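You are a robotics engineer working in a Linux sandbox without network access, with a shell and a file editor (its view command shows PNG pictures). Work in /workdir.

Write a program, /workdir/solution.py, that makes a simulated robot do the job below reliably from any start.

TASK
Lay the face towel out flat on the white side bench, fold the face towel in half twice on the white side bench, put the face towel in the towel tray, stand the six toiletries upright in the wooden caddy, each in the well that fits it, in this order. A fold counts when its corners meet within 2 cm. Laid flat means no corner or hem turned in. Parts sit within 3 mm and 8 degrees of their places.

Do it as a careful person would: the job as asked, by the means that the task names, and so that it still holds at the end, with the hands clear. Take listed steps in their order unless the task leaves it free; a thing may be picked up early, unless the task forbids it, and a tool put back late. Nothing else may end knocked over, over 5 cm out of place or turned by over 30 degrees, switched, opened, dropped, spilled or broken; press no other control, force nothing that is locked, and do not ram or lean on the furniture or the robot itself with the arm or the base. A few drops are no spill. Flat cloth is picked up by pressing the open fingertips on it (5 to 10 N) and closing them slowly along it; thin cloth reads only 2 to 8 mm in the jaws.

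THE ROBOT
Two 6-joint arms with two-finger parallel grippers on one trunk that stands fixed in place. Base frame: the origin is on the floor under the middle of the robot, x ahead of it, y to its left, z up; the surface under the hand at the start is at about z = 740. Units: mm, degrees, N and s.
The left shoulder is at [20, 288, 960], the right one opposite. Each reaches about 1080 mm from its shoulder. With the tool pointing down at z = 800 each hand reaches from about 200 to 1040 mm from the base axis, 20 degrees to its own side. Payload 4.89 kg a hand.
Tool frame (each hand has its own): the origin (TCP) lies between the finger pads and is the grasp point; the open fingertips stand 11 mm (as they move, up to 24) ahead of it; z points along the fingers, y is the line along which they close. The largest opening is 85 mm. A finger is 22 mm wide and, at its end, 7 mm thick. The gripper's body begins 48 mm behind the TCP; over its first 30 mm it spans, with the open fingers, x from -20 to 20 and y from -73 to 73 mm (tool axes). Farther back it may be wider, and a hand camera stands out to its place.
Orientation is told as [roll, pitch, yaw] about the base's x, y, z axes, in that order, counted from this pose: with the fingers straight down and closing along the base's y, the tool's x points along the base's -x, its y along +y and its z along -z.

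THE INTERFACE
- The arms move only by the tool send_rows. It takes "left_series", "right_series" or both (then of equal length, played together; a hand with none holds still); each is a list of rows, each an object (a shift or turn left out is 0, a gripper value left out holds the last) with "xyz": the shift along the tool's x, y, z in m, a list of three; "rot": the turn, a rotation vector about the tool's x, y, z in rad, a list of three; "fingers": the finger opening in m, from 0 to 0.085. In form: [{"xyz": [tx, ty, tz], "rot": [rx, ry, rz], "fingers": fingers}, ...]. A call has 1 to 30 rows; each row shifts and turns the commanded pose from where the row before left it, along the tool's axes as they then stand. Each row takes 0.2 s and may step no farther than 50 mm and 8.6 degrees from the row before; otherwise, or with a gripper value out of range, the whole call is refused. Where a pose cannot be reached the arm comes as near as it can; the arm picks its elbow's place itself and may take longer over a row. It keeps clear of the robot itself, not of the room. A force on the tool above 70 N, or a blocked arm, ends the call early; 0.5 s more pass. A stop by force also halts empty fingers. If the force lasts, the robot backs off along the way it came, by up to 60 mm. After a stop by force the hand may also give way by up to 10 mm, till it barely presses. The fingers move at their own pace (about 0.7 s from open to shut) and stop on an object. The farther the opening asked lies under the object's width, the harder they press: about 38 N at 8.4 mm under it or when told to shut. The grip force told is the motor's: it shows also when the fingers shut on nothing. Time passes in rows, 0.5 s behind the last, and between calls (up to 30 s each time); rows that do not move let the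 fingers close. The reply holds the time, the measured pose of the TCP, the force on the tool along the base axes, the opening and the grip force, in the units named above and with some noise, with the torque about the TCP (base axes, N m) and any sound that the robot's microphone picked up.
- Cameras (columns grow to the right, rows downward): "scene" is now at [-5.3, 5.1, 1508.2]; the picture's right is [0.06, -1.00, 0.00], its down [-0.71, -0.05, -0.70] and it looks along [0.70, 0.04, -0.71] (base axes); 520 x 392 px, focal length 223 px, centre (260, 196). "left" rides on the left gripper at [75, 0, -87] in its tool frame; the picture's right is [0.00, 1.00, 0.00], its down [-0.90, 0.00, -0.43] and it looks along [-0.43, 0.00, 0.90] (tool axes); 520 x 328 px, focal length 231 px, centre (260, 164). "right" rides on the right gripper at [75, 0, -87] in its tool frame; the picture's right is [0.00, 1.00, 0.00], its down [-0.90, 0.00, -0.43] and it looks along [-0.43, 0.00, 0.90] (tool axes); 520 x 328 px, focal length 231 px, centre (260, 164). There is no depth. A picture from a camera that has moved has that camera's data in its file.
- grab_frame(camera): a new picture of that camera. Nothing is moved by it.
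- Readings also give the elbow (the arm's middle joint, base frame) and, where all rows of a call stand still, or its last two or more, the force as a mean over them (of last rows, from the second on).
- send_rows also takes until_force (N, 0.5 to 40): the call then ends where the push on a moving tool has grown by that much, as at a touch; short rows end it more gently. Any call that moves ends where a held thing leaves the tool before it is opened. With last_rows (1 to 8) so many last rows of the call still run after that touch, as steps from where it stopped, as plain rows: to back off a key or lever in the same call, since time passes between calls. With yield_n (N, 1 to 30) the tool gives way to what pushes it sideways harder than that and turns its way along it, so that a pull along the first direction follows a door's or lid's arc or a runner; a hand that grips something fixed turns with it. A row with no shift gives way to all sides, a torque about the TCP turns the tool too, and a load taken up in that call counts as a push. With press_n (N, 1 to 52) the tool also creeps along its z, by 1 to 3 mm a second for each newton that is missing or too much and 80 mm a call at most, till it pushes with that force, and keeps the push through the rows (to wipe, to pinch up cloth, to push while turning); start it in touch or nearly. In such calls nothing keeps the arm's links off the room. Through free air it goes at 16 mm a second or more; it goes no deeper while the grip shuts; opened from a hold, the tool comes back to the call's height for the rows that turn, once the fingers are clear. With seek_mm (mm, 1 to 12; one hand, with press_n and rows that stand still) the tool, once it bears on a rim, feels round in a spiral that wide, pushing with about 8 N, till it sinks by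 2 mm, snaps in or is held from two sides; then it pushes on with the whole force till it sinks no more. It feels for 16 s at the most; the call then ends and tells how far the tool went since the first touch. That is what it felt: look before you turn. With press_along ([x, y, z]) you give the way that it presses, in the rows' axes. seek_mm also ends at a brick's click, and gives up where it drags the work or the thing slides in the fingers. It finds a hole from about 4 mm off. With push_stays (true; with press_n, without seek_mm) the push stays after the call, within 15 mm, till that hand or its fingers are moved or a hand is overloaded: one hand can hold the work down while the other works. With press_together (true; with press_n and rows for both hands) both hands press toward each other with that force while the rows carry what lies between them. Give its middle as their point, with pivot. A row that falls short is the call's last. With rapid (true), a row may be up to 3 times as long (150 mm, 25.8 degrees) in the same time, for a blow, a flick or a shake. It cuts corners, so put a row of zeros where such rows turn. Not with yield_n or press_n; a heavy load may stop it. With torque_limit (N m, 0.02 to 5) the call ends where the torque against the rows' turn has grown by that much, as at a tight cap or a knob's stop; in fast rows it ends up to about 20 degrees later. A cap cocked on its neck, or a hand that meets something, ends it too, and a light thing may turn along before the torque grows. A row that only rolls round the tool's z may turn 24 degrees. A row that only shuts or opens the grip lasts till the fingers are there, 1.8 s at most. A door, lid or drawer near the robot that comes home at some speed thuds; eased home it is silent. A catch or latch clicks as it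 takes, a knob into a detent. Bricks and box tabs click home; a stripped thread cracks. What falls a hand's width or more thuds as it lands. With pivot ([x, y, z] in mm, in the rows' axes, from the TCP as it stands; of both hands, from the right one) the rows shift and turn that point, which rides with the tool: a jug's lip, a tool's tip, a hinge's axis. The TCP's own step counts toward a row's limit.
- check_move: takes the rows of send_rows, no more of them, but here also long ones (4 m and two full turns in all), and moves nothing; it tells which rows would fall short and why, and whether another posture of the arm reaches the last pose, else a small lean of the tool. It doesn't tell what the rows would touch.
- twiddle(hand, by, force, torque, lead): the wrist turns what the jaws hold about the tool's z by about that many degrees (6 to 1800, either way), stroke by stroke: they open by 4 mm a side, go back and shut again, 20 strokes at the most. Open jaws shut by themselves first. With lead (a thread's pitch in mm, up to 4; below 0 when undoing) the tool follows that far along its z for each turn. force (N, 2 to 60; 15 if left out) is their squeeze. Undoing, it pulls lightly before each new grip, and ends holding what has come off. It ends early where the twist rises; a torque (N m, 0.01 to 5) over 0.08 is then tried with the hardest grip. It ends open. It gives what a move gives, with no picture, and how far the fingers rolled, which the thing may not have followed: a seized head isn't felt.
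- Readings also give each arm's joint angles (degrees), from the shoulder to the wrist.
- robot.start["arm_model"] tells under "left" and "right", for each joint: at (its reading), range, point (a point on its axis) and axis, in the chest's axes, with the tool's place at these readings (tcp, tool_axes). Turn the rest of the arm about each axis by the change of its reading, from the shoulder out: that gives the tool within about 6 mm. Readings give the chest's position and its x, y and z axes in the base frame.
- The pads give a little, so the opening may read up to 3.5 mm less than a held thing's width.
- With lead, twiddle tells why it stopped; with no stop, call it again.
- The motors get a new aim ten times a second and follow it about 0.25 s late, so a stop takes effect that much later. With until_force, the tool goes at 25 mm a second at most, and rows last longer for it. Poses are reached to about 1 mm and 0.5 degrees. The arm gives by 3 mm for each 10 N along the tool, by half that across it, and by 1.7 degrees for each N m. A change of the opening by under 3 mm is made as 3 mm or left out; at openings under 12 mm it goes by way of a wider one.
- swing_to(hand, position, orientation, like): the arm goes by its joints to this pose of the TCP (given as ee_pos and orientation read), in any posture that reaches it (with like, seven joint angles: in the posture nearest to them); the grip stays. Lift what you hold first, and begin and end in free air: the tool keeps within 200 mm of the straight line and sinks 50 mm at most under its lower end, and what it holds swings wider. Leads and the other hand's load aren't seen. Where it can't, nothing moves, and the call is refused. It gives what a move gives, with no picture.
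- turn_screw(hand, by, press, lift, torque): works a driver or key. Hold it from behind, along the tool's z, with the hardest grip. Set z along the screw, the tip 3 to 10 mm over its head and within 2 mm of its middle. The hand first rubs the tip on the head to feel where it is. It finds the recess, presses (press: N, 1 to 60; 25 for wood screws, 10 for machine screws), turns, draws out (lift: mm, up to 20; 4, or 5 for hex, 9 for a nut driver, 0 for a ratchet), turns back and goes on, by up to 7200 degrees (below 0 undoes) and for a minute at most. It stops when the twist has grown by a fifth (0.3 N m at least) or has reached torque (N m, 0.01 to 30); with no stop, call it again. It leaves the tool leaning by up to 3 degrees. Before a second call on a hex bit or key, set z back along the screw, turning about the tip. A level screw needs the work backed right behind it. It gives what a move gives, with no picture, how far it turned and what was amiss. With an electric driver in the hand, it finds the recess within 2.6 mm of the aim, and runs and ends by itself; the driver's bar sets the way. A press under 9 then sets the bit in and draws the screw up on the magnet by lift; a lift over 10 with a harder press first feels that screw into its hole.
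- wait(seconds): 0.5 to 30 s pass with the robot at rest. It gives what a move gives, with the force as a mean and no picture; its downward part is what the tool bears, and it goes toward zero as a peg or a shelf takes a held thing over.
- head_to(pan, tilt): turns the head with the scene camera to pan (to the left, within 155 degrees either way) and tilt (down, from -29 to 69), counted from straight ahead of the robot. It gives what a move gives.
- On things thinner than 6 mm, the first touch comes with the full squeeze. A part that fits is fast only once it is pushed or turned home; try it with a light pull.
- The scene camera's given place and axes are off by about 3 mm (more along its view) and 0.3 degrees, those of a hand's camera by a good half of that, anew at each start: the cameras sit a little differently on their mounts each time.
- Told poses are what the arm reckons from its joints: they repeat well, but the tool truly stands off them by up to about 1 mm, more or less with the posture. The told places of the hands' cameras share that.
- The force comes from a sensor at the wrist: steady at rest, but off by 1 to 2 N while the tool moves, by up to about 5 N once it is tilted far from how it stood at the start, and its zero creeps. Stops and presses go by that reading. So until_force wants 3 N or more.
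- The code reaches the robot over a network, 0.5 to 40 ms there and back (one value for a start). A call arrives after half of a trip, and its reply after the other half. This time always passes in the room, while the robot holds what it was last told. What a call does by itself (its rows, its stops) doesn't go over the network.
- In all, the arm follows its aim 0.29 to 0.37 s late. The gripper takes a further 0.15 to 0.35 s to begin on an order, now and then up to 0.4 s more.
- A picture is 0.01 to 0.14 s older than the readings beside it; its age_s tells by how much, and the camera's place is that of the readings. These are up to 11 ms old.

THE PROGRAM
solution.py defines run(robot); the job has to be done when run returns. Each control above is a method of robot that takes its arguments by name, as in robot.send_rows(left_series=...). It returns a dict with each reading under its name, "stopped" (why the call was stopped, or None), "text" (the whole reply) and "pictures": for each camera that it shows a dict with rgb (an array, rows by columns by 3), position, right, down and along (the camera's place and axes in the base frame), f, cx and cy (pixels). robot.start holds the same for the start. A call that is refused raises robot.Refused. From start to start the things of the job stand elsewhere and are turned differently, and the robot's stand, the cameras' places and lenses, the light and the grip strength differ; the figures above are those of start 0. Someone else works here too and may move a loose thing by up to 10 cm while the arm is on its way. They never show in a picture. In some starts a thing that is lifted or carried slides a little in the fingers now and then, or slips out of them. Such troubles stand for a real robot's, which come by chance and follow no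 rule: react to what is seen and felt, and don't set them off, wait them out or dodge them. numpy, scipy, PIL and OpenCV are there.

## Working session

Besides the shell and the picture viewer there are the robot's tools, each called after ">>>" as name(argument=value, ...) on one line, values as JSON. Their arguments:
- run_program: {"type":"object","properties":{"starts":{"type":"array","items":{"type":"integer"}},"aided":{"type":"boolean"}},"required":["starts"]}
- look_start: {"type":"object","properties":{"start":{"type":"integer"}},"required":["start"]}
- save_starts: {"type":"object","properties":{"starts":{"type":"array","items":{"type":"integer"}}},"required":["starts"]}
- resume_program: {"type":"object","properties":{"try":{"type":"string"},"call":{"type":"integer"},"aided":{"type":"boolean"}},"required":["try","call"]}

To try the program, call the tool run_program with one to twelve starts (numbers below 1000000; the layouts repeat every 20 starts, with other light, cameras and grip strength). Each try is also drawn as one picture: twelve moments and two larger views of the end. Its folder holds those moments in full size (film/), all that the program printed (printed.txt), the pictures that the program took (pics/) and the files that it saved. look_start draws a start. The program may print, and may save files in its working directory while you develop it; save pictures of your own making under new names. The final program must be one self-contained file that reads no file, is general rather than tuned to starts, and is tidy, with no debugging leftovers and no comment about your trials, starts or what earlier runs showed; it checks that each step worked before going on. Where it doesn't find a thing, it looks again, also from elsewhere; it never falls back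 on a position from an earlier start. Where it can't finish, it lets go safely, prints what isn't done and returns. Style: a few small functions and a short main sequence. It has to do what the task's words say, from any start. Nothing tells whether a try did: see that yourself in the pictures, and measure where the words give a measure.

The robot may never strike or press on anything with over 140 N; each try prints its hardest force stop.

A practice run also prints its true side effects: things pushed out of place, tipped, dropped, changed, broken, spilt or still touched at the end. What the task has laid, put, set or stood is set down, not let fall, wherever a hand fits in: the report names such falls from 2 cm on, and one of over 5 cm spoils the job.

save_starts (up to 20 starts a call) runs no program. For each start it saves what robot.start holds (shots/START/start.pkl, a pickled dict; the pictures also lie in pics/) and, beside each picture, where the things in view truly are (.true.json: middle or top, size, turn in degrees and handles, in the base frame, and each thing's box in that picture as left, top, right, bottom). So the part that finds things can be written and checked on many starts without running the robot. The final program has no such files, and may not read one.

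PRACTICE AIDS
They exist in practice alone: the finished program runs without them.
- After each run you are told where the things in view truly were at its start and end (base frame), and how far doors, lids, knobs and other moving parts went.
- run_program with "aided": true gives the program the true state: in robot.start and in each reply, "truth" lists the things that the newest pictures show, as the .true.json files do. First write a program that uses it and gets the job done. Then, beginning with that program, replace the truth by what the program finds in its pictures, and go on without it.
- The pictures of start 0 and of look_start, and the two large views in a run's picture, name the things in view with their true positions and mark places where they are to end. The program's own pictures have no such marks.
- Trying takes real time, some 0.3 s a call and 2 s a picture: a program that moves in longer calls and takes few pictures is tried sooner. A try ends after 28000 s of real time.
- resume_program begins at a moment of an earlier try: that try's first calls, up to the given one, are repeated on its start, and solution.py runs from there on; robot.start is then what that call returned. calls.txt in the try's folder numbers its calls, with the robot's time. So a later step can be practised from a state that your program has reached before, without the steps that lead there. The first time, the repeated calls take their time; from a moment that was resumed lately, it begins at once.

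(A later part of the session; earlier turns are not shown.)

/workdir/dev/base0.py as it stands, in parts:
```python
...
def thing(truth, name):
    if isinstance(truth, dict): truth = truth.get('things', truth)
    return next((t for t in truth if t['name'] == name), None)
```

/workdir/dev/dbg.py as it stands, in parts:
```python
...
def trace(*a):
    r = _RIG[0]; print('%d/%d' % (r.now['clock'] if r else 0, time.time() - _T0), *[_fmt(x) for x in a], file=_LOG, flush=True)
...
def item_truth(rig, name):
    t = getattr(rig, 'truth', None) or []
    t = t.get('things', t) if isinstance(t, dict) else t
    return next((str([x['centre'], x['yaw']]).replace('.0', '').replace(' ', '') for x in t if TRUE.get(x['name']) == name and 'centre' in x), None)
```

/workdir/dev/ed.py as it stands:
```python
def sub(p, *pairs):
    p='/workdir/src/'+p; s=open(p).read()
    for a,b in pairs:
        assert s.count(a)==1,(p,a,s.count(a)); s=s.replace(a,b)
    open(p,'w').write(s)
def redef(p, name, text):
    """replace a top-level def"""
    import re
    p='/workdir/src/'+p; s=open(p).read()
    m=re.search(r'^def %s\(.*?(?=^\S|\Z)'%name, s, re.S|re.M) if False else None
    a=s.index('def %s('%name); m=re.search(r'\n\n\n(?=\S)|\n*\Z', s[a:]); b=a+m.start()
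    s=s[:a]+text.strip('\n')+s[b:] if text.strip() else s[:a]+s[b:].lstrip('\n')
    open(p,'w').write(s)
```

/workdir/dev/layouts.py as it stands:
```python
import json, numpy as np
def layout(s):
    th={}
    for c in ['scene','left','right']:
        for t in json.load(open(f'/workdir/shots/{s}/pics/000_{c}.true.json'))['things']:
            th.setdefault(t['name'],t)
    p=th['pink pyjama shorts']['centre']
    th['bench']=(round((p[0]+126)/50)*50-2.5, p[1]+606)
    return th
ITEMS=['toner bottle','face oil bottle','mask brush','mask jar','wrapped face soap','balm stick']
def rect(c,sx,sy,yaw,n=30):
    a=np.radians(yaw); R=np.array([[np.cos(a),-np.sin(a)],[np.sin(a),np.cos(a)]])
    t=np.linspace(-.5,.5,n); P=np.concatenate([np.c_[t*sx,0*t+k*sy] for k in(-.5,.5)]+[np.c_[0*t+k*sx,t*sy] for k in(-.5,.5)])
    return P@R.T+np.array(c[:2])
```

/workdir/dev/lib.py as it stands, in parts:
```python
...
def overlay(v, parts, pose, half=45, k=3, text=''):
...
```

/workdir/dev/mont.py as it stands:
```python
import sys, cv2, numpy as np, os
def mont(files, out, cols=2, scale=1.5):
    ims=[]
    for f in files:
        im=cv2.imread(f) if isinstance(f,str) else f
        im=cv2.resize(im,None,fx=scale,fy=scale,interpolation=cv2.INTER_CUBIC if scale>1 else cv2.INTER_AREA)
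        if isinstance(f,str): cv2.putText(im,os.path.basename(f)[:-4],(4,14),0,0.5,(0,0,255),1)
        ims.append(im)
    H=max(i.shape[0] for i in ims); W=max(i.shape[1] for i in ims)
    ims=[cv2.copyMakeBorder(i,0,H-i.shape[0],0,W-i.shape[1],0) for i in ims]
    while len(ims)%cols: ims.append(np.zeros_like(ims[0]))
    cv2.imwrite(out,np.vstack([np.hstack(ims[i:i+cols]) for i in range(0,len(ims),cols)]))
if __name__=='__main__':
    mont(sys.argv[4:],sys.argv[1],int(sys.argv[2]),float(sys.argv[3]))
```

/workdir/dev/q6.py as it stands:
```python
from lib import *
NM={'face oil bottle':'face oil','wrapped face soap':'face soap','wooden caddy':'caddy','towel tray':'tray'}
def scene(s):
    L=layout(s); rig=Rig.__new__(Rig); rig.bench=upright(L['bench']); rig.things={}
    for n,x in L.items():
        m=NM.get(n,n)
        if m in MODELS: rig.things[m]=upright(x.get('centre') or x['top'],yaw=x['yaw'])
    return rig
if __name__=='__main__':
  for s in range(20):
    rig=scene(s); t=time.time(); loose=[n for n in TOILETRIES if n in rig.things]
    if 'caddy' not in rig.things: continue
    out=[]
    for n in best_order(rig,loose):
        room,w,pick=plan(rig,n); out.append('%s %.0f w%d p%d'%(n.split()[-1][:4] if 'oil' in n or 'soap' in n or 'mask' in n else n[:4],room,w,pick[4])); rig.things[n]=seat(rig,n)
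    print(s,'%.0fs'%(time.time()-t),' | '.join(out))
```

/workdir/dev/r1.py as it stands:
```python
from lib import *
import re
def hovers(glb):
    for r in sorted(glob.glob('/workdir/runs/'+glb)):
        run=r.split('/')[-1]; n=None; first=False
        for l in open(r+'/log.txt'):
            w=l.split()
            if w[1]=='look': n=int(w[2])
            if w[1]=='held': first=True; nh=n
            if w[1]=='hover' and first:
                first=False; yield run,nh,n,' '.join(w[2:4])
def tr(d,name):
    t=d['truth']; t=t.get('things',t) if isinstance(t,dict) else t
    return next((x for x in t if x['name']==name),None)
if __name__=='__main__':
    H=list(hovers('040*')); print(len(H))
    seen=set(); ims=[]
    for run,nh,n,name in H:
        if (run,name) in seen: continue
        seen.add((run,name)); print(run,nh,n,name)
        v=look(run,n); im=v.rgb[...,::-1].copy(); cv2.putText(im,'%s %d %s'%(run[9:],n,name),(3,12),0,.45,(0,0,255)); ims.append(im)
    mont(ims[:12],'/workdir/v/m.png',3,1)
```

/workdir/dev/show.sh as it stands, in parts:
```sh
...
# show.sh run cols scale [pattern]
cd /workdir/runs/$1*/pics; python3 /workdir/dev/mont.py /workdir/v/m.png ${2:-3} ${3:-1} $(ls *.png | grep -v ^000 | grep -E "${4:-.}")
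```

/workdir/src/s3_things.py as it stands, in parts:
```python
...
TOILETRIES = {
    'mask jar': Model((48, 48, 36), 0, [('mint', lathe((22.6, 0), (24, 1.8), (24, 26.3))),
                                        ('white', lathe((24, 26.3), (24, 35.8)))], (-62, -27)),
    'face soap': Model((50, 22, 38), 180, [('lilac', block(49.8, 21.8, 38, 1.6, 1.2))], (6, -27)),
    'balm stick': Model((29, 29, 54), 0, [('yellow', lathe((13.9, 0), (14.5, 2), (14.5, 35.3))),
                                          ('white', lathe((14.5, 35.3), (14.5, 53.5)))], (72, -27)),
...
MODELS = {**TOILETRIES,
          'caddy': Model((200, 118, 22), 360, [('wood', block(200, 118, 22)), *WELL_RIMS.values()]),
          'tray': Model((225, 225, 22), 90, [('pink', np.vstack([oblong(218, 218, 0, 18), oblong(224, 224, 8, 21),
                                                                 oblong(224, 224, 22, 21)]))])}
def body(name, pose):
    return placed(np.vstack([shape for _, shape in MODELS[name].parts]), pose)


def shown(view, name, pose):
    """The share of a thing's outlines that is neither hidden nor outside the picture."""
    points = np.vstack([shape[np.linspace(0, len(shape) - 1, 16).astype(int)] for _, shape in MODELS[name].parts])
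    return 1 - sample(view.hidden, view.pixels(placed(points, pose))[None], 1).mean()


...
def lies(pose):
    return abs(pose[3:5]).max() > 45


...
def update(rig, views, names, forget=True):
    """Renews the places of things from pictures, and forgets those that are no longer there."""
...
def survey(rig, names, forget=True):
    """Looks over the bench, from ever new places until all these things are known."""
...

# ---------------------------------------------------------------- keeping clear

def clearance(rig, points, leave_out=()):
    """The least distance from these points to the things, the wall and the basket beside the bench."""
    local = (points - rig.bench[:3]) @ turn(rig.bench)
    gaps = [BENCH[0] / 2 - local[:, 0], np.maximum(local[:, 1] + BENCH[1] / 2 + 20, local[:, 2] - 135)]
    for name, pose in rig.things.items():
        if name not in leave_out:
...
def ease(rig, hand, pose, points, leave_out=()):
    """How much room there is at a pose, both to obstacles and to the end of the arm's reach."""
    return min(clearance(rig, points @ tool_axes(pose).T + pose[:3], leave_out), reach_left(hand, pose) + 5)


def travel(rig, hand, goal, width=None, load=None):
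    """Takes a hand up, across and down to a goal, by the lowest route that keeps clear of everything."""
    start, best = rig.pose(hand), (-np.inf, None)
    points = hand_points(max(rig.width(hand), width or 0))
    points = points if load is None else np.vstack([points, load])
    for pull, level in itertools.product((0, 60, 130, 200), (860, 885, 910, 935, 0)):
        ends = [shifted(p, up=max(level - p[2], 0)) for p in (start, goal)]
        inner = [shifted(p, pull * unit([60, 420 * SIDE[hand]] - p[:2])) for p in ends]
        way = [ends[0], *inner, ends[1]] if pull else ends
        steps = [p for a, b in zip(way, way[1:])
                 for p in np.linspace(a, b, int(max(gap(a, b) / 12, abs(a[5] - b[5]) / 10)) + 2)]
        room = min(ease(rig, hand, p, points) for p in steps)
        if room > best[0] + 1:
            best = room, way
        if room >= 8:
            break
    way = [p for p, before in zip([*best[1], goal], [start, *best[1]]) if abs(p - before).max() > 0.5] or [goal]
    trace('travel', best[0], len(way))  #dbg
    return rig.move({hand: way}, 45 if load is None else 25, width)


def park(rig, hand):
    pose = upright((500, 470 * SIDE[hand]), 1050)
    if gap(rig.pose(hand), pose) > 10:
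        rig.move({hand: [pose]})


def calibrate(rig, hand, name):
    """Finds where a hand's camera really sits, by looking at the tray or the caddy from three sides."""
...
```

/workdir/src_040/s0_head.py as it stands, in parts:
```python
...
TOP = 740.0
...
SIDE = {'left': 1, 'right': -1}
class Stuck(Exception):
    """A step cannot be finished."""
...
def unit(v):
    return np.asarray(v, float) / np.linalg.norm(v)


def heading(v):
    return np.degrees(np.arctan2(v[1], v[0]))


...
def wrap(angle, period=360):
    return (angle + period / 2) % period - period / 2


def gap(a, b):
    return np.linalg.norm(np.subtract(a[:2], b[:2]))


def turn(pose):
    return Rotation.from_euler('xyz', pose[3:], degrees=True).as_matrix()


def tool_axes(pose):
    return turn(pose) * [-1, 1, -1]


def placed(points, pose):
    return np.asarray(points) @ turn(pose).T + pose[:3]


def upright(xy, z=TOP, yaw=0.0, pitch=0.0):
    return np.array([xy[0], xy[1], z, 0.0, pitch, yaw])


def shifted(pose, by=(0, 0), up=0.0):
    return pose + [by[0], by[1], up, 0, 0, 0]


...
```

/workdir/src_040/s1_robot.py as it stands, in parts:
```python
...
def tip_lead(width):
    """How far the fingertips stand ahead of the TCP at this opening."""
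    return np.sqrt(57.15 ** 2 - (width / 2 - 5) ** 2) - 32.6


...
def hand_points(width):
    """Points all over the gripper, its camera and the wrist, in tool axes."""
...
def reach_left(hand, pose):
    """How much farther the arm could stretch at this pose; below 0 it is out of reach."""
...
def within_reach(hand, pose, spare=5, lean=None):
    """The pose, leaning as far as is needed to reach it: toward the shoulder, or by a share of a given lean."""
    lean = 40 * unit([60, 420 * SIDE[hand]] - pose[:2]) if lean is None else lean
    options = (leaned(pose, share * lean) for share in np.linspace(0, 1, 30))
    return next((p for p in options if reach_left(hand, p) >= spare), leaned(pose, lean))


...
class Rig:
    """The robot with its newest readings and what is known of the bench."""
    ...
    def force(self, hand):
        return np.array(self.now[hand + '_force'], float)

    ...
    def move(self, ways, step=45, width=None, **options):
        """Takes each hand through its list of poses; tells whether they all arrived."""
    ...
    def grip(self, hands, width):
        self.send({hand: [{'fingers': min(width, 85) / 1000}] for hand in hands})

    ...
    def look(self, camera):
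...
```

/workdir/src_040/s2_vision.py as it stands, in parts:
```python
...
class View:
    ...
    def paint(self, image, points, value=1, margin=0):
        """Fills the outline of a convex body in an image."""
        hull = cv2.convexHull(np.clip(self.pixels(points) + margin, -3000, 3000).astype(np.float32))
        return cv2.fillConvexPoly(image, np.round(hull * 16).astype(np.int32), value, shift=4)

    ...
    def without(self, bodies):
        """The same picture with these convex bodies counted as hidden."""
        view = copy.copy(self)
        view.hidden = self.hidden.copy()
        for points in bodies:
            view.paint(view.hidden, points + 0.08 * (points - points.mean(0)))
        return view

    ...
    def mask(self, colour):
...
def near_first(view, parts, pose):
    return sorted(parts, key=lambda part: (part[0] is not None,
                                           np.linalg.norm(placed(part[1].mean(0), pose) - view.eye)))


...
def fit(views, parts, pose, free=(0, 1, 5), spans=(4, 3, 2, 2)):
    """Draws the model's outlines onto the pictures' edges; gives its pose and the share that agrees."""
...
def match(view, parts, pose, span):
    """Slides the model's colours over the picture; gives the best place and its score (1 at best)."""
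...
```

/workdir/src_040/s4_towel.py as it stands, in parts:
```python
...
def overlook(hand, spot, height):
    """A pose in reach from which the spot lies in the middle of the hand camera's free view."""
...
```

View /workdir/v/m.png

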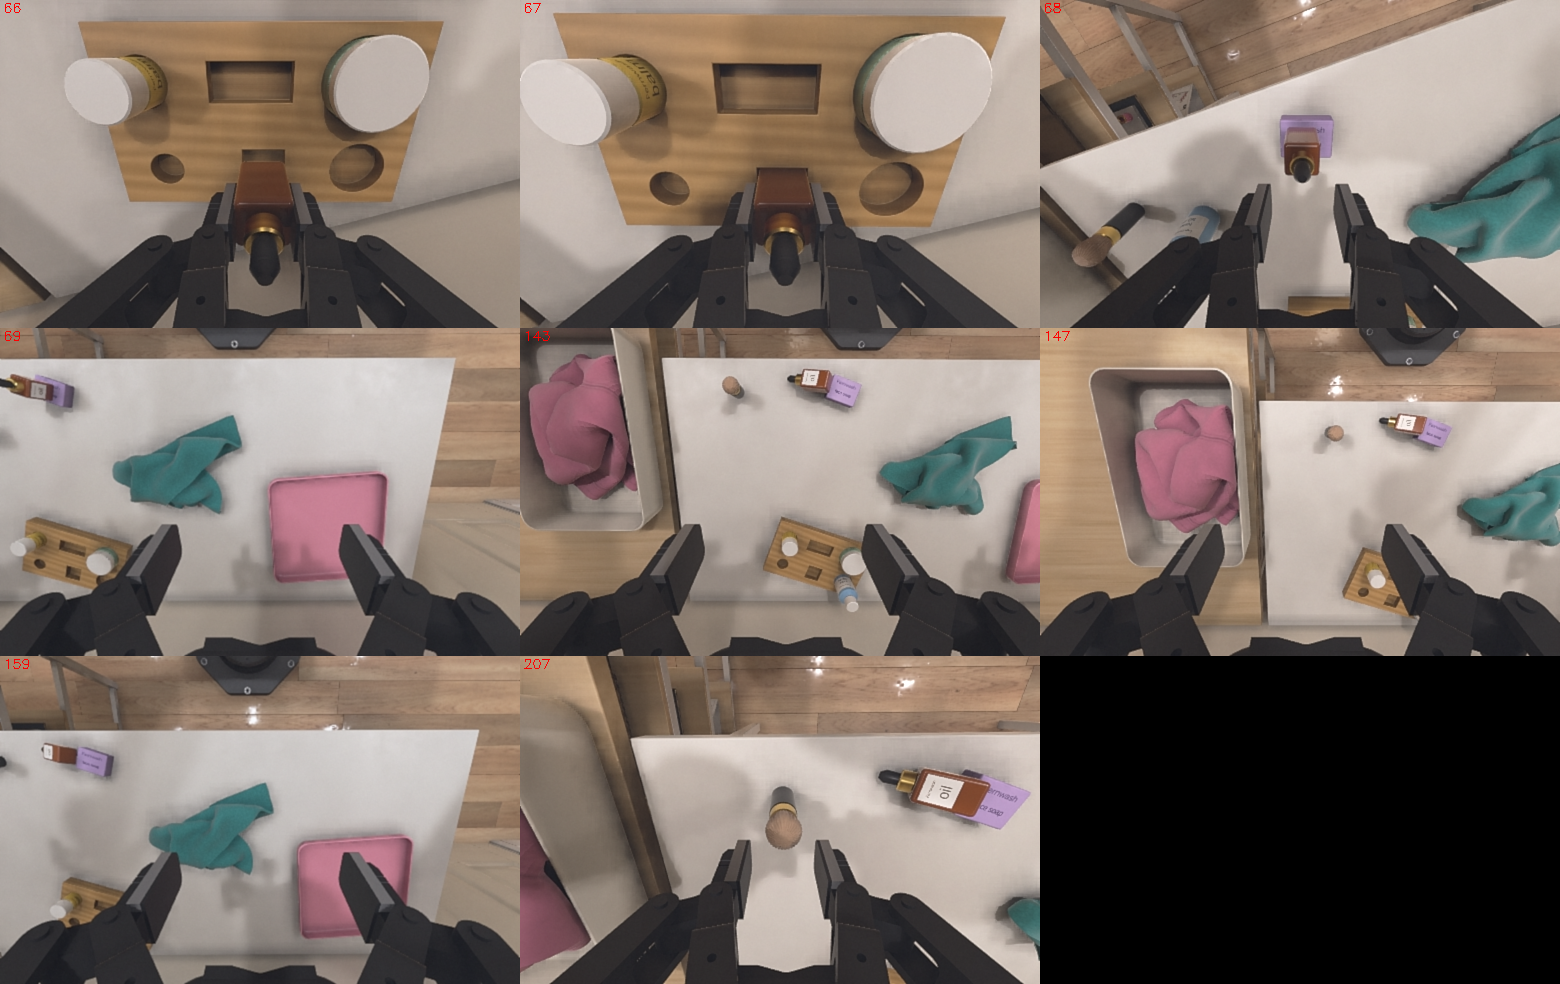

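```bash
cd /workdir; cat > src/s6_toiletries.py <<'EOF'
# ---------------------------------------------------------------- the toiletries

WELL_FLOOR = 9.0
WELL_DEPTH = 13.0

# A thing in the jaws: its yaw from the tool's, its base in the camera's frame, how well that
# explained the picture, its body in tool axes, and whether it was lying when it was taken.
Held = namedtuple('Held', 'name width twist base score load lay')


def seat(rig, name):
    """The pose of a toiletry standing in its well."""
    caddy = rig.things['caddy']
    return upright(placed([*TOILETRIES[name].well, 0], caddy), TOP + WELL_FLOOR, caddy[5])


def grasp_pose(name, rest, width, pitch, yaw):
    """The tool's pose that holds a standing thing just above the depth of a well, or a lying one by its middle."""
    under = 9 * np.cos(np.radians(pitch)) + 11 * abs(np.sin(np.radians(pitch)))
    if lies(rest):
        point = placed([0, 0, max(0.47 * TOILETRIES[name].size[2], 21)], rest)
    else:
        point = placed([0, 0, under + (28 if name == 'toner bottle' else 19)], rest)
    pose = upright(point, max(point[2], TOP + 3 + under), yaw, pitch)
    pose[:3] -= tool_axes(pose)[:, 2] * (tip_lead(width) - 9)
    return pose


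def best_grasp(rig, name, rest, width, pitch, yaws, spare):
    """The yaw with the most room to hold a thing here with the jaws this much wider, as (room, pose)."""
    points = hand_points(width + spare)
    poses = [grasp_pose(name, rest, width, pitch, yaw) for yaw in yaws]
    rooms = [min(ease(rig, 'right', p, points, [name]), reach_left('right', shifted(p, up=80)) + 5, 9)
             - abs(p[5]) / 100 for p in poses]
    return max(rooms), poses[int(np.argmax(rooms))]


def standing_yaws(name, rest, width):
    """The yaws of the tool that shut it across this width of a standing thing."""
    model = TOILETRIES[name]
    if not model.symmetry:
        return np.arange(-150, 151, 15)
    return wrap(rest[5] + 90 * (width > model.size[1] + 9) + np.arange(0, 360, model.symmetry))


def plan(rig, name):
    """How to take a toiletry, as (room, width, pose): so that it can go into its well, or else be stood up."""
    rest, sizes, options = rig.things[name], TOILETRIES[name].size, []
    if lies(rest):
        width, axis = sizes[0] if rest[3] else sizes[1], heading(turn(rest)[:, 2])
        for pitch, flips in ((55, [0]), (-35, [180]), (0, [0, 180])):
            room, pick = best_grasp(rig, name, rest, width, pitch, wrap(axis + np.array(flips)), 14)
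            options.append((room - 3 * (pitch == 0), width, pick))
    else:
        well = seat(rig, name)
        for width, pitch in itertools.product(set(sizes[:2]), (0, -8, 8, -16, 16, -24, 24, -32, 32)):
            room, pick = best_grasp(rig, name, rest, width, pitch, standing_yaws(name, rest, width), 14)
            room = min(room, best_grasp(rig, name, well, width, pitch, standing_yaws(name, well, width), 8)[0])
            options.append((room - abs(pitch) / 8 - (width > sizes[1]), width, pick))
    return max(options, key=lambda option: option[0])


def best_order(rig, loose):
    """The order of the loose toiletries that leaves the hand the most room at its tightest step."""
    @functools.lru_cache(None)
    def search(left):
        scene = copy.copy(rig)
        scene.things = {**rig.things, **{name: seat(rig, name) for name in loose if name not in left}}
        best = (-np.inf, ()) if left else (4, ())
        for name in left:
            room = plan(scene, name)[0] if best[0] < 4 else -np.inf
            if room > best[0]:
                later, order = search(tuple(other for other in left if other != name))
                best = max(best, (min(room, later), (name, *order)))
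        return best
    loose = sorted(loose, key=lambda name: not lies(rig.things[name]))
    trace('order', search(tuple(loose)), search.cache_info().currsize)  #dbg
    return search(tuple(loose))[1]


def move_caddy(rig, pose, seated):
    rig.things['caddy'] = pose
    rig.things.update({name: seat(rig, name) for name in seated})


def toiletry_bodies(rig, leave_out=None):
    return [body(name, pose) for name, pose in rig.things.items() if name in TOILETRIES and name != leave_out]


def look_round(rig, seated, held=None):
    """Renews the caddy and the loose toiletries from where the right hand is."""
    rig.rest()
    view, tool = rig.look('right'), rig.pose('right')
    clear = view.without([held.load @ tool_axes(tool).T + tool[:3]] if held else [])
    update(rig, [clear], [name for name in TOILETRIES if name not in [*seated, held and held.name]])
    update(rig, [clear.without(toiletry_bodies(rig))], ['caddy'], forget=not held)
    if 'caddy' in rig.things:
        move_caddy(rig, rig.things['caddy'], seated)
    return view


def holding(rig, held):
    return abs(rig.width('right') - held.width) < 2


def release(rig, opening):
    rig.grip(['right'], opening)
    rig.move({'right': [shifted(rig.pose('right'), up=75)]}, step=25)


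def take_hold(rig, name, width):
    """Shuts the jaws on a thing and sees just how it sits in them; None if they missed it."""
    rig.grip(['right'], 0)
    trace('gripped', name, rig.width('right'))  #dbg
    if abs(rig.width('right') - width + 0.5) > 3:
        return None
    rig.rest()
    view, tool, rest = rig.look('right'), rig.pose('right'), rig.things.pop(name)
    twist = 90 * round((rest[5] - tool[5]) / 90)
    pose, agreed = fit([view], TOILETRIES[name].parts, np.r_[rest[:5], tool[5] + twist], (0, 1))
    score = agreed * match(view, TOILETRIES[name].parts, pose, 1)[1]
    trace('held', name, (pose[:3] - tool[:3]) @ tool_axes(tool), agreed, score, pose[:2] - rest[:2])  #dbg
    return Held(name, rig.width('right'), twist, view.axes @ (pose[:3] - view.eye), score,
                (body(name, pose) - tool[:3]) @ tool_axes(tool), lies(rest))


def pick_up(rig, name, seated):
    """Looks at a toiletry from close above and grips it, if it is still where it was and there is room."""
    room, width, pick = plan(rig, name)
    before = rig.things[name]
    trace('plan', name, room, width, pick)  #dbg
    arrived = travel(rig, 'right', shifted(pick, up=75), width + 14)
    look_round(rig, seated)
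    if not arrived or name not in rig.things or 'caddy' not in rig.things or abs(rig.things[name] - before).max() > 10:
        return None
    pick = grasp_pose(name, rig.things[name], width, pick[4], pick[5] + rig.things[name][5] - before[5])
    if ease(rig, 'right', pick, hand_points(width + 14), [name]) < min(room - 3, 3):
        return None
    held = rig.move({'right': [shifted(pick, up=75), pick]}, step=5, until_force=6) and take_hold(rig, name, width)
    if not held:
        release(rig, width + 14)
    return held


def carry(rig, held, goal):
    """Takes the held thing over a goal and lowers it there by feel; tells whether it is still in the jaws."""
    if travel(rig, 'right', shifted(goal, up=SLIDE + 5), load=held.load):
        rig.move({'right': [goal]}, step=5, until_force=5)
    rig.rest()
    return holding(rig, held)


def see_held(rig, held, view):
    """The pose of the held thing, also if it has slid down in the fingers; None if it cannot be made out."""
    base, parts = view.eye + held.base @ view.axes, TOILETRIES[held.name].parts
    pose, options = upright(base, base[2], rig.pose('right')[5] + held.twist), []
    for slide in range(0, 25, 3):
        seen, agreed = fit([view], parts, shifted(pose, up=-slide), (0, 1, 2) if slide else (2,))
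        options.append((agreed * match(view, parts, seen, 1)[1] / held.score - 0.15 * (slide > 0), seen))
    score, seen = max(options, key=lambda option: option[0])
    trace('hover', held.name, rig.width('right') - held.width, seen[:3] - base, score, options[0][0])  #dbg
    return seen if score > 0.35 else None


def lower_into_well(rig, goal):
    """Lowers the held thing by feel, at the goal and just beside it; tells whether it reached the well's floor."""
    for aside in ((0, 0), (1, 0), (-1, 0), (0, 1), (0, -1)):
        aim = shifted(goal, 1.2 * turn(goal)[:2, :2] @ aside)
        for _ in range(2):
            rig.move({'right': [shifted(aim, up=WELL_DEPTH + 4)]}, step=5, until_force=5)
            if gap(rig.pose('right'), aim) < 0.5:
                break
        rig.move({'right': [shifted(aim, up=-1.5)]}, step=2.5, until_force=4)
        trace('lowered', aside, rig.pose('right')[:3] - aim[:3], rig.force('right'))  #dbg
        if rig.pose('right')[2] < goal[2] + 5:
            return True
    return False


def put_in_well(rig, held, seated):
    """Carries the held thing to its well, lines it up by sight and lowers it; tells whether it went in."""
    name, pitch = held.name, rig.pose('right')[4]
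    for _ in range(4):
        well = seat(rig, name)
        yaws = standing_yaws(name, well, held.width)
        hover = shifted(best_grasp(rig, name, well, held.width, pitch, yaws, 8)[1], up=WELL_DEPTH + 14)
        if not carry(rig, held, hover):
            return False
        view = rig.look('right')
        base = see_held(rig, held, view)
        if base is None:
            return False
        caddy, agreed = fit([view.without([body(name, base), *toiletry_bodies(rig)])], MODELS['caddy'].parts,
                            rig.things['caddy'], spans=(10, 7, 4, 3, 2, 2))
        trace('caddy', caddy - rig.things['caddy'], agreed)  #dbg
        if agreed < 0.7:
            rig.move({'right': [within_reach('right', shifted(hover, up=110))]}, step=25)
            look_round(rig, seated, held)
            continue
        move_caddy(rig, caddy, seated)
        well = seat(rig, name)
        twist = wrap(well[5] - base[5], 90) if TOILETRIES[name].symmetry else 0
        if gap(well, base) < 8 and lower_into_well(rig, rig.pose('right') + np.r_[well[:3] - base[:3], 0, 0, twist]):
            return True
    return False


def free_spot(rig):
    """A place in the middle of the bench with room all round for the right hand."""
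    spots = {(x, y): placed([x, y, 0], rig.bench) for x in range(-120, 61, 30) for y in range(-150, 101, 50)}
    return spots[max(spots, key=lambda local: -np.hypot(*local) / 20 + min(
        clearance(rig, spots[local][None]), reach_left('right', upright(spots[local], 800)) + 30, 130))]


def set_aside(rig, held):
    """Sets the held thing down on a free place, to take it afresh; one that lay is stood up if the tool is aslant."""
    pitch, spot = rig.pose('right')[4], free_spot(rig)
    pitch -= 90 * np.sign(pitch) * (held.lay and abs(pitch) > 20)
    goals = [upright(spot, 0, yaw, pitch) for yaw in (-90, 90)]
    goals = [shifted(goal, up=TOP - (held.load @ tool_axes(goal)[2]).min()) for goal in goals]
    goal = max(goals, key=lambda pose: min(ease(rig, 'right', pose, hand_points(85)), 30)
               - abs(pose[5] - rig.pose('right')[5]) / 100)
    if carry(rig, held, shifted(goal, up=SLIDE)):
        rig.move({'right': [shifted(goal, up=-3)]}, step=3, until_force=4)
    trace('aside', rig.pose('right') - goal, rig.width('right'))  #dbg


def in_well(rig, view, name):
    """Whether a toiletry is seen standing in its well."""
    parts = [(colour, np.maximum(shape, [-99, -99, WELL_DEPTH])) for colour, shape in TOILETRIES[name].parts]
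    view = view.without([b for b in toiletry_bodies(rig, name)
                         if gap(b.mean(0), view.eye) < gap(seat(rig, name), view.eye)])
    pose, agreed = fit([view], parts, seat(rig, name), (0, 1))
    trace('inwell', name, gap(pose, seat(rig, name)), agreed, match(view, parts, pose, 1)[1], item_truth(rig, name))  #dbg
    return gap(pose, seat(rig, name)) < 3 and agreed * match(view, parts, pose, 1)[1] > 0.2


def note_seated(rig, seated):
    """Looks for the toiletries whose places are not known in their wells."""
    view = look_round(rig, seated)
    for name in TOILETRIES:
        if 'caddy' in rig.things and name not in rig.things and in_well(rig, view, name):
            seated.append(name)
            rig.things[name] = seat(rig, name)


def find_missing(rig, seated):
    """Looks over the bench and into the caddy for whatever is not known."""
    survey(rig, ['caddy', *(name for name in TOILETRIES if name not in seated)])
    park(rig, 'left')
    if 'caddy' in rig.things and not all(name in rig.things for name in TOILETRIES):
        travel(rig, 'right', overlook('right', rig.things['caddy'], 900), 85)
        note_seated(rig, seated)


def fill_caddy(rig):
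    """Stands the toiletries in their wells, looking for them again whenever one is not where it was."""
    seated = []
    for attempt in range(30):
        if attempt == 0 or not all(name in rig.things for name in ['caddy', *TOILETRIES]):
            find_missing(rig, seated)
        loose = [name for name in TOILETRIES if name in rig.things and name not in seated]
        if not loose or 'caddy' not in rig.things:
            break
        if 'right' not in rig.lens_offset:
            calibrate(rig, 'right', 'caddy')
        held = pick_up(rig, best_order(rig, loose)[0], seated)
        if held:
            if (held.lay or not put_in_well(rig, held, seated)) and holding(rig, held):
                set_aside(rig, held)
            release(rig, held.width + 8)
            note_seated(rig, seated)
    if len(seated) < len(TOILETRIES):
        raise Stuck('not in the caddy: ' + ', '.join(name for name in TOILETRIES if name not in seated))


EOF
cat > /tmp/e2.py <<'EOF'
import sys; sys.path.insert(0,'/workdir/dev')
from ed import *
redef('s3_things.py','travel','''
def travel(rig, hand, goal, width=None, load=None):
    """Takes a hand up, across and down to a goal, by the lowest route that keeps it and its load clear."""
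    start, best = rig.pose(hand), (-np.inf, None)
    points = hand_points(max(rig.width(hand), width or 0))
    for pull, level in itertools.product((0, 60, 130, 200), (860, 885, 910, 935, 0)):
        ends = [shifted(p, up=max(level - p[2], 0)) for p in (start, goal)]
        inner = [shifted(p, pull * unit([60, 420 * SIDE[hand]] - p[:2])) for p in ends]
        way = [ends[0], *inner, ends[1]] if pull else ends
        steps = [p for a, b in zip(way, way[1:]) for p in np.linspace(a, b, int(np.linalg.norm(a - b) / 12) + 2)]
        room = min(ease(rig, hand, p, points) for p in steps)
        if load is not None:
            room = min(room, *(clearance(rig, load @ tool_axes(p).T + p[:3] - [0, 0, SLIDE]) for p in steps))
        if room > best[0] + 1:
            best = room, way
        if room >= 8:
            break
    way = [p for p, before in zip([*best[1], goal], [start, *best[1]]) if abs(p - before).max() > 0.5] or [goal]
    trace('travel', best[0], len(way))  #dbg
    return rig.move({hand: way}, 45 if load is None else 25, width)
''')
sub('s3_things.py',('''# ---------------------------------------------------------------- keeping clear

''','''# ---------------------------------------------------------------- keeping clear

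# The room left under a carried thing, in case it slides down in the fingers.
SLIDE = 30.0


'''))
EOF
python3 /tmp/e2.py; cd dev; python3 q6.py | cut -c1-160
```

```text
0 1s jar 7 w48 p-16 | soap 7 w22 p8 | balm 9 w29 p0 | oil 9 w28 p0 | brus 8 w22 p-8 | tone 6 w36 p-16
1 1s jar 9 w48 p0 | soap 8 w22 p0 | balm 7 w29 p16 | oil 8 w28 p0 | brus 9 w22 p0 | tone 6 w36 p-24
2 1s jar 9 w48 p0 | soap 9 w22 p0 | balm 9 w29 p0 | oil 8 w28 p0 | brus 8 w22 p-8 | tone 8 w36 p0
3 1s jar 8 w48 p0 | soap 8 w22 p0 | balm 9 w29 p0 | oil 8 w28 p0 | brus 9 w22 p0 | tone 7 w36 p-16
4 1s jar 9 w48 p0 | soap 8 w22 p0 | balm 8 w29 p0 | oil 9 w28 p0 | brus 8 w22 p0 | tone 7 w36 p-16
5 1s jar 9 w48 p0 | soap 7 w22 p-8 | balm 7 w29 p-8 | oil 8 w28 p0 | brus 8 w22 p-8 | tone 8 w36 p-8
6 1s jar 9 w48 p0 | soap 9 w22 p0 | balm 9 w29 p0 | oil 9 w28 p0 | brus 8 w22 p-8 | tone 8 w36 p-8
7 1s jar 9 w48 p0 | soap 9 w22 p0 | balm 9 w29 p0 | oil 7 w28 p-8 | brus 8 w22 p-8 | tone 8 w36 p0
8 3s jar 9 w48 p0 | balm 7 w29 p-16 | brus 8 w22 p-8 | tone 9 w36 p0 | soap 8 w22 p0 | oil 9 w28 p0
9 1s jar 8 w48 p-8 | soap 7 w22 p-8 | balm 9 w29 p0 | oil 9 w28 p0 | brus 8 w22 p0 | tone 6 w36 p0
10 1s jar 7 w48 p-16 | soap 8 w22 p-8 | balm 6 w29 p-24 | oil 7 w28 p-8 | brus 7 w22 p-16 | tone 8 w36 p-8
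11 1s jar 9 w48 p0 | soap 8 w22 p0 | balm 9 w29 p0 | oil 9 w28 p0 | brus 8 w22 p0 | tone 5 w36 p-8
12 1s jar 9 w48 p0 | soap 8 w22 p0 | balm 8 w29 p0 | oil 9 w28 p0 | brus 8 w22 p0 | tone 7 w36 p8
13 1s jar 9 w48 p0 | soap 8 w22 p0 | balm 9 w29 p0 | oil 9 w28 p0 | brus 7 w22 p-8 | tone 8 w36 p0
14 1s jar 9 w48 p0 | soap 8 w22 p0 | balm 9 w29 p0 | oil 8 w28 p0 | brus 8 w22 p0 | tone 6 w36 p0
15 1s jar 9 w48 p0 | soap 6 w22 p-16 | balm 9 w29 p0 | oil 8 w28 p0 | brus 8 w22 p0 | tone 7 w36 p-8
16 3s jar 9 w48 p0 | balm 8 w29 p-8 | brus 9 w22 p0 | soap 9 w22 p0 | oil 9 w28 p0 | tone 7 w36 p-16
17 2s jar 7 w48 p-16 | soap 8 w22 p0 | balm 9 w29 p0 | brus 9 w22 p0 | tone 6 w36 p-24 | oil 8 w28 p0
18 1s jar 9 w48 p0 | soap 8 w22 p0 | balm 8 w29 p0 | oil 9 w28 p0 | brus 8 w22 p0 | tone 7 w36 p0
19 1s jar 9 w48 p0 | soap 8 w22 p0 | balm 9 w29 p0 | oil 9 w28 p0 | brus 7 w22 p-8 | tone 8 w36 p0
```

```bash
cd /workdir; cat > /tmp/e3.py <<'EOF'
import sys; sys.path.insert(0,'/workdir/dev')
from ed import *
import re
s=open('/workdir/src/s6_toiletries.py').read()
a=s.index('def in_well('); b=s.index('def note_seated(')
inwell=s[a:b]
redef('s6_toiletries.py','in_well','')
redef('s6_toiletries.py','note_seated','')
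redef('s6_toiletries.py','look_round',inwell+'''def look_round(rig, seated, held=None):
    """Renews the caddy and the loose toiletries from where the right hand is, and notes those seen in their wells."""
    rig.rest()
    tool = rig.pose('right')
    view = rig.look('right').without([held.load @ tool_axes(tool).T + tool[:3]] if held else [])
    loose = [name for name in TOILETRIES if name not in [*seated, held and held.name]]
    update(rig, [view], loose)
    update(rig, [view.without(toiletry_bodies(rig))], ['caddy'], forget=not held)
    if 'caddy' in rig.things:
        seated += [name for name in loose if (name not in rig.things or gap(rig.things[name], seat(rig, name)) < 15)
                   and in_well(rig, view, name)]
        move_caddy(rig, rig.things['caddy'], seated)
''')
sub('s6_toiletries.py',('''900), 85)
        note_seated(rig, seated)''','''900), 85)
        look_round(rig, seated)'''),('''            note_seated(rig, seated)''','''            look_round(rig, seated)'''),
('''    if not arrived or name not in rig.things or 'caddy' not in rig.things or abs(rig.things[name] - before).max() > 10:
''','''    if not arrived or 'caddy' not in rig.things or abs(rig.things.get(name, np.inf) - before).max() > 8:
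'''))
EOF
python3 /tmp/e3.py; cd dev; cat > r10.py <<'EOF'
from r1 import *
INV={'face oil':'face oil bottle','face soap':'wrapped face soap'}
out=[]
def trace(*a): out.append(a)
import lib; lib.trace=trace; lib.item_truth=lambda *a:None
import collections; R=collections.defaultdict(list)
for r in sorted(glob.glob('/workdir/runs/040*')):
    run=r.split('/')[-1]
    for n in range(9,len(glob.glob(r+'/look_*')),3):
        v=look(run,n)
        if not v.calibrated or 'caddy' not in v.d['things'] or (v.d['last']['right_gripper_width']<60 and v.d['last']['right_grip_force']>5): continue
        rig=Rig.__new__(Rig); rig.things=dict(v.d['things'])
        for name in TOILETRIES:
            t=tr(v.d,INV.get(name,name)); st=seat(rig,name)
            if shown(v,name,st)<0.7: continue
            inside=t is not None and gap(t['centre'],st)<8
            in_well(rig,v,name); a=out[-1]; R[name,inside].append(a[3]*a[4]*(a[2]<3))
for k,x in sorted(R.items()): print(k,len(x),np.percentile(x,[0,10,50,90,100]).round(2).tolist())
EOF
python3 r10.py
```

```text
('balm stick', np.False_) 45 [-0.0, 0.0, 0.03, 0.08, 0.09]
('balm stick', np.True_) 39 [0.0, 0.3, 0.63, 0.74, 0.79]
('face oil', np.False_) 60 [-0.29, -0.25, -0.16, -0.05, 0.03]
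('face oil', np.True_) 19 [0.02, 0.04, 0.06, 0.26, 0.27]
('face soap', np.False_) 62 [0.0, 0.0, 0.0, 0.0, 0.0]
('face soap', np.True_) 24 [0.59, 0.6, 0.71, 0.76, 0.91]
('mask brush', np.False_) 56 [-0.18, -0.14, -0.09, -0.02, 0.02]
('mask brush', np.True_) 10 [0.21, 0.21, 0.21, 0.25, 0.29]
('mask jar', np.True_) 78 [0.0, 0.0, 0.38, 0.53, 0.74]
('toner bottle', np.False_) 57 [0.0, 0.0, 0.0, 0.02, 0.04]
('toner bottle', np.True_) 3 [0.46, 0.46, 0.47, 0.72, 0.78]
```

```bash
cd /workdir/dev; sed -i 's/R\[name,inside\].append(a\[3\]\*a\[4\]\*(a\[2\]<3))/R[name,inside].append(a[3]*(a[2]<3)); (inside and a[3]*(a[2]<3)<0.5 or not inside and a[3]*(a[2]<3)>0.42) and print(run,n,name,inside,np.round(a[2:5],2).tolist())/' r10.py; python3 r10.py | tail -50
```

```text
040_start76 72 toner bottle False [1.32, 0.48, 0.0]
040_start76 93 face soap False [1.56, 0.62, 0.0]
040_start76 93 face oil False [1.79, 0.51, -0.46]
040_start76 93 toner bottle False [1.09, 0.47, 0.0]
040_start76 108 face soap False [2.21, 0.62, 0.0]
040_start76 108 face oil False [2.66, 0.57, -0.46]
040_start76 108 toner bottle False [1.51, 0.51, 0.0]
040_start76 129 face soap False [2.03, 0.6, 0.0]
040_start76 129 face oil False [1.97, 0.58, -0.46]
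040_start76 129 toner bottle False [1.38, 0.53, 0.0]
040_start76 150 face soap False [2.31, 0.54, 0.0]
040_start76 150 face oil False [2.09, 0.54, -0.47]
040_start76 150 toner bottle False [1.62, 0.49, 0.0]
040_start97 15 face soap False [1.73, 0.58, 0.0]
040_start97 36 face soap False [1.2, 0.8, 0.0]
040_start97 36 face oil False [1.65, 0.51, -0.42]
040_start97 36 toner bottle False [2.74, 0.47, 0.07]
040_start97 57 face soap False [0.76, 0.78, 0.0]
040_start97 57 face oil False [1.55, 0.53, -0.42]
040_start97 57 mask brush False [2.28, 0.48, -0.33]
040_start97 63 face soap False [0.69, 0.72, 0.0]
040_start97 63 face oil False [1.44, 0.5, -0.44]
040_start97 63 toner bottle False [2.8, 0.51, 0.07]
040_start97 84 mask jar True [5.32, 0.49, 0.63]
040_start97 84 face soap False [1.11, 0.78, 0.0]
040_start97 84 face oil False [1.9, 0.53, -0.4]
040_start97 84 mask brush False [2.3, 0.53, -0.33]
040_start97 117 mask jar True [5.36, 0.49, 0.61]
040_start97 117 face soap False [1.44, 0.72, 0.0]
040_start97 117 face oil False [2.11, 0.55, -0.41]
040_start97 117 mask brush False [1.92, 0.49, -0.36]
040_start97 138 mask jar True [5.55, 0.47, 0.61]
040_start97 138 face soap False [1.11, 0.75, 0.0]
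040_start97 138 face oil False [1.53, 0.53, -0.41]
040_start97 138 toner bottle False [2.61, 0.52, 0.07]
040_start97 159 mask jar True [5.84, 0.51, 0.63]
040_start97 159 face soap False [1.09, 0.78, 0.0]
040_start97 159 balm stick False [1.72, 0.44, 0.0]
040_start97 159 face oil False [1.68, 0.47, -0.42]
('balm stick', np.False_) 45 [0.0, 0.34, 0.43, 0.61, 0.69]
('balm stick', np.True_) 39 [0.0, 0.37, 0.77, 0.88, 0.93]
('face oil', np.False_) 60 [0.0, 0.31, 0.44, 0.55, 0.63]
('face oil', np.True_) 19 [0.54, 0.56, 0.7, 0.79, 0.79]
('face soap', np.False_) 62 [0.0, 0.0, 0.62, 0.76, 0.8]
('face soap', np.True_) 24 [0.69, 0.7, 0.88, 0.91, 0.95]
('mask brush', np.False_) 56 [0.0, 0.26, 0.4, 0.51, 0.64]
('mask brush', np.True_) 10 [0.69, 0.72, 0.73, 0.81, 0.85]
('mask jar', np.True_) 78 [0.0, 0.0, 0.54, 0.75, 0.89]
('toner bottle', np.False_) 57 [0.0, 0.26, 0.51, 0.6, 0.66]
('toner bottle', np.True_) 3 [0.87, 0.87, 0.89, 0.93, 0.94]
```

```bash
cd /workdir; cat > /tmp/e3.py <<'EOF'
import sys; sys.path.insert(0,'/workdir/dev')
from ed import *
redef('s6_toiletries.py','in_well','''
def in_well(rig, view, name):
    """Whether a toiletry is seen standing in its well, by those of its colours that differ from the wood."""
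    well = seat(rig, name)
    parts = [(colour, np.maximum(shape, [-99, -99, WELL_DEPTH])) for colour, shape in TOILETRIES[name].parts]
    view = view.without([b for b in toiletry_bodies(rig, name) if gap(b.mean(0), view.eye) < gap(well, view.eye)]
                        + [placed(shape, well) for colour, shape in parts if colour in ('gold', 'tan')])
    pose, score = match(view, [part for part in parts if part[0] not in ('gold', 'tan')], well, 2)
    trace('inwell', name, gap(pose, well), score, item_truth(rig, name))  #dbg
    return score > 0.25
''')
EOF
python3 /tmp/e3.py; cd dev; sed -i 's/R\[name,inside\].append.*/R[name,inside].append(a[3]); (inside and a[3]<0.3 or not inside and a[3]>0.15) and print(run,n,name,inside,np.round(a[2:4],2).tolist())/' r10.py; python3 r10.py | tail -50
```

```text
040_start42 96 balm stick False [6.14, 0.18]
040_start42 105 balm stick False [6.14, 0.21]
040_start42 114 balm stick False [6.18, 0.22]
040_start42 123 balm stick False [6.19, 0.21]
040_start42 132 balm stick False [6.14, 0.22]
040_start42 213 balm stick False [6.21, 0.22]
040_start48 27 balm stick False [6.39, 0.22]
040_start50 9 mask brush False [0.01, 0.31]
040_start50 72 balm stick False [5.91, 0.16]
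040_start50 111 balm stick False [5.91, 0.17]
040_start50 123 balm stick False [5.88, 0.17]
040_start50 162 balm stick False [5.84, 0.17]
040_start50 213 balm stick False [5.88, 0.16]
040_start50 252 balm stick False [5.86, 0.16]
040_start61 219 mask brush True [5.63, 0.21]
040_start76 18 mask brush False [2.19, 0.16]
040_start97 15 face oil False [0.92, 0.18]
('balm stick', np.False_) 45 [-0.0, 0.0, 0.07, 0.21, 0.22]
('balm stick', np.True_) 39 [0.77, 0.78, 0.82, 0.84, 0.91]
('face oil', np.False_) 60 [0.0, 0.0, 0.0, 0.0, 0.18]
('face oil', np.True_) 19 [0.52, 0.55, 0.61, 0.71, 0.72]
('face soap', np.False_) 62 [0.0, 0.0, 0.0, 0.0, 0.0]
('face soap', np.True_) 24 [0.81, 0.81, 0.85, 0.87, 0.97]
('mask brush', np.False_) 56 [0.0, 0.0, 0.0, 0.1, 0.31]
('mask brush', np.True_) 10 [0.21, 0.31, 0.34, 0.38, 0.4]
('mask jar', np.True_) 78 [0.57, 0.64, 0.71, 0.81, 0.87]
('toner bottle', np.False_) 57 [0.0, 0.0, 0.0, 0.07, 0.13]
('toner bottle', np.True_) 3 [0.53, 0.53, 0.54, 0.76, 0.82]
```

```bash
cd /workdir; cat > /tmp/e3.py <<'EOF'
import sys; sys.path.insert(0,'/workdir/dev')
from ed import *
redef('s6_toiletries.py','in_well','''
def in_well(rig, view, name):
    """Whether a toiletry is seen standing in its well, by those of its colours that differ from the wood."""
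    well, hits = seat(rig, name), []
    view = view.without([b for b in toiletry_bodies(rig, name) if gap(b.mean(0), view.eye) < gap(well, view.eye)])
    for colour, shape in near_first(view, TOILETRIES[name].parts, well):
        points = placed(np.maximum(shape, [-99, -99, WELL_DEPTH]), well)
        if colour not in ('gold', 'tan'):
            hits += list(view.mask(colour)[view.paint(np.zeros_like(view.hidden), points) > view.hidden])
        view = view.without([points])
    trace('inwell', name, len(hits), sum(hits) / max(len(hits), 60), item_truth(rig, name))  #dbg
    return sum(hits) > 0.45 * max(len(hits), 60)
''')
EOF
python3 /tmp/e3.py; cd dev; sed -i 's/a\[3\]<0.3 or not inside and a\[3\]>0.15/a[3]<0.6 or not inside and a[3]>0.3/' r10.py; python3 r10.py | tail -50
```

```text
040_start42 66 toner bottle False [2069.0, 0.33]
040_start48 147 mask brush True [98.0, 0.47]
040_start50 9 mask brush False [1012.0, 0.33]
040_start50 96 face oil True [315.0, 0.56]
040_start50 105 face oil True [326.0, 0.59]
040_start50 117 face oil True [329.0, 0.6]
040_start50 147 face oil True [312.0, 0.55]
040_start50 198 face oil True [313.0, 0.56]
040_start50 237 face oil True [310.0, 0.56]
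040_start50 246 face oil True [325.0, 0.58]
040_start61 99 toner bottle True [569.0, 0.59]
040_start61 189 toner bottle True [567.0, 0.58]
040_start61 213 mask brush True [90.0, 0.52]
040_start61 219 mask brush True [67.0, 0.37]
040_start76 18 mask brush False [344.0, 0.35]
040_start76 30 mask brush True [108.0, 0.41]
040_start76 51 mask brush True [108.0, 0.44]
040_start76 72 mask brush True [105.0, 0.4]
040_start76 93 mask brush True [104.0, 0.39]
040_start76 108 mask brush True [104.0, 0.38]
040_start76 129 mask brush True [105.0, 0.4]
040_start76 150 mask brush True [106.0, 0.42]
('balm stick', np.False_) 45 [0.0, 0.0, 0.11, 0.25, 0.28]
('balm stick', np.True_) 39 [0.69, 0.76, 0.83, 0.86, 0.89]
('face oil', np.False_) 60 [0.0, 0.0, 0.0, 0.0, 0.15]
('face oil', np.True_) 19 [0.55, 0.56, 0.63, 0.77, 0.79]
('face soap', np.False_) 62 [0.0, 0.0, 0.0, 0.0, 0.0]
('face soap', np.True_) 24 [0.75, 0.77, 0.83, 0.87, 0.96]
('mask brush', np.False_) 56 [0.0, 0.0, 0.0, 0.12, 0.35]
('mask brush', np.True_) 10 [0.37, 0.38, 0.4, 0.47, 0.52]
('mask jar', np.True_) 78 [0.79, 0.83, 0.89, 0.94, 0.97]
('toner bottle', np.False_) 57 [0.0, 0.0, 0.0, 0.19, 0.33]
('toner bottle', np.True_) 3 [0.58, 0.58, 0.59, 0.76, 0.81]
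```

```bash
cd /workdir/dev; cat > r11.py <<'EOF'
from r1 import *
ims=[]
for run,n in (('040_start76',30),('040_start48',147),('040_start61',213),('040_start61',219),('040_start50',9),('040_start76',18)):
    v=look(run,n); rig=Rig.__new__(Rig); rig.things=dict(v.d['things']); st=seat(rig,'mask brush'); parts=TOILETRIES['mask brush'].parts
    ims.append(overlay(v,parts,st,40,3,'%s %d'%(run[9:],n)))
    cov=v.hidden.copy(); s=''
    for c,shape in near_first(v,parts,st):
        m=v.paint(np.zeros_like(cov),placed(np.maximum(shape,[-99,-99,13]),st))>cov; cov|=m
        if m.any(): s+=' | %s n%d hue %.0f sat %.2f lev %.2f in %.2f wood %.2f'%(c,m.sum(),np.median(v.hue[m]),np.median(v.saturation[m]),np.median(v.tone[...,2][m]),v.mask(c)[m].mean(),v.mask('wood')[m].mean())
    print(run[9:],n,s)
mont(ims,'/workdir/v/m.png',6,1)
EOF
python3 r11.py
```

```text
76 30  | tan n205 hue -39 sat 0.21 lev -0.40 in 0.87 wood 0.15 | gold n53 hue -57 sat 0.39 lev -0.68 in 1.00 wood 0.98 | black n116 hue -43 sat 0.26 lev -1.24 in 0.38 wood 0.45
48 147  | tan n204 hue -39 sat 0.19 lev -0.44 in 0.82 wood 0.08 | gold n50 hue -56 sat 0.40 lev -0.75 in 1.00 wood 1.00 | black n105 hue -38 sat 0.23 lev -1.28 in 0.44 wood 0.40
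61 213  | tan n198 hue -40 sat 0.20 lev -0.48 in 0.87 wood 0.16 | gold n47 hue -54 sat 0.42 lev -0.87 in 0.91 wood 0.91 | black n96 hue -40 sat 0.21 lev -1.35 in 0.49 wood 0.40
61 219  | tan n210 hue -41 sat 0.19 lev -0.40 in 0.95 wood 0.22 | gold n37 hue -54 sat 0.37 lev -0.79 in 1.00 wood 1.00 | black n75 hue -45 sat 0.25 lev -1.22 in 0.33 wood 0.47
50 9  | tan n1291 hue -45 sat 0.05 lev -0.16 in 0.01 wood 0.02 | gold n498 hue -55 sat 0.29 lev -0.48 in 0.66 wood 0.64 | black n1061 hue -54 sat 0.30 lev -0.56 in 0.32 wood 0.64
76 18  | tan n1786 hue -57 sat 0.37 lev -0.40 in 0.10 wood 0.70 | gold n235 hue -49 sat 0.27 lev -0.85 in 0.80 wood 0.77 | black n402 hue -47 sat 0.24 lev -0.92 in 0.34 wood 0.56
```

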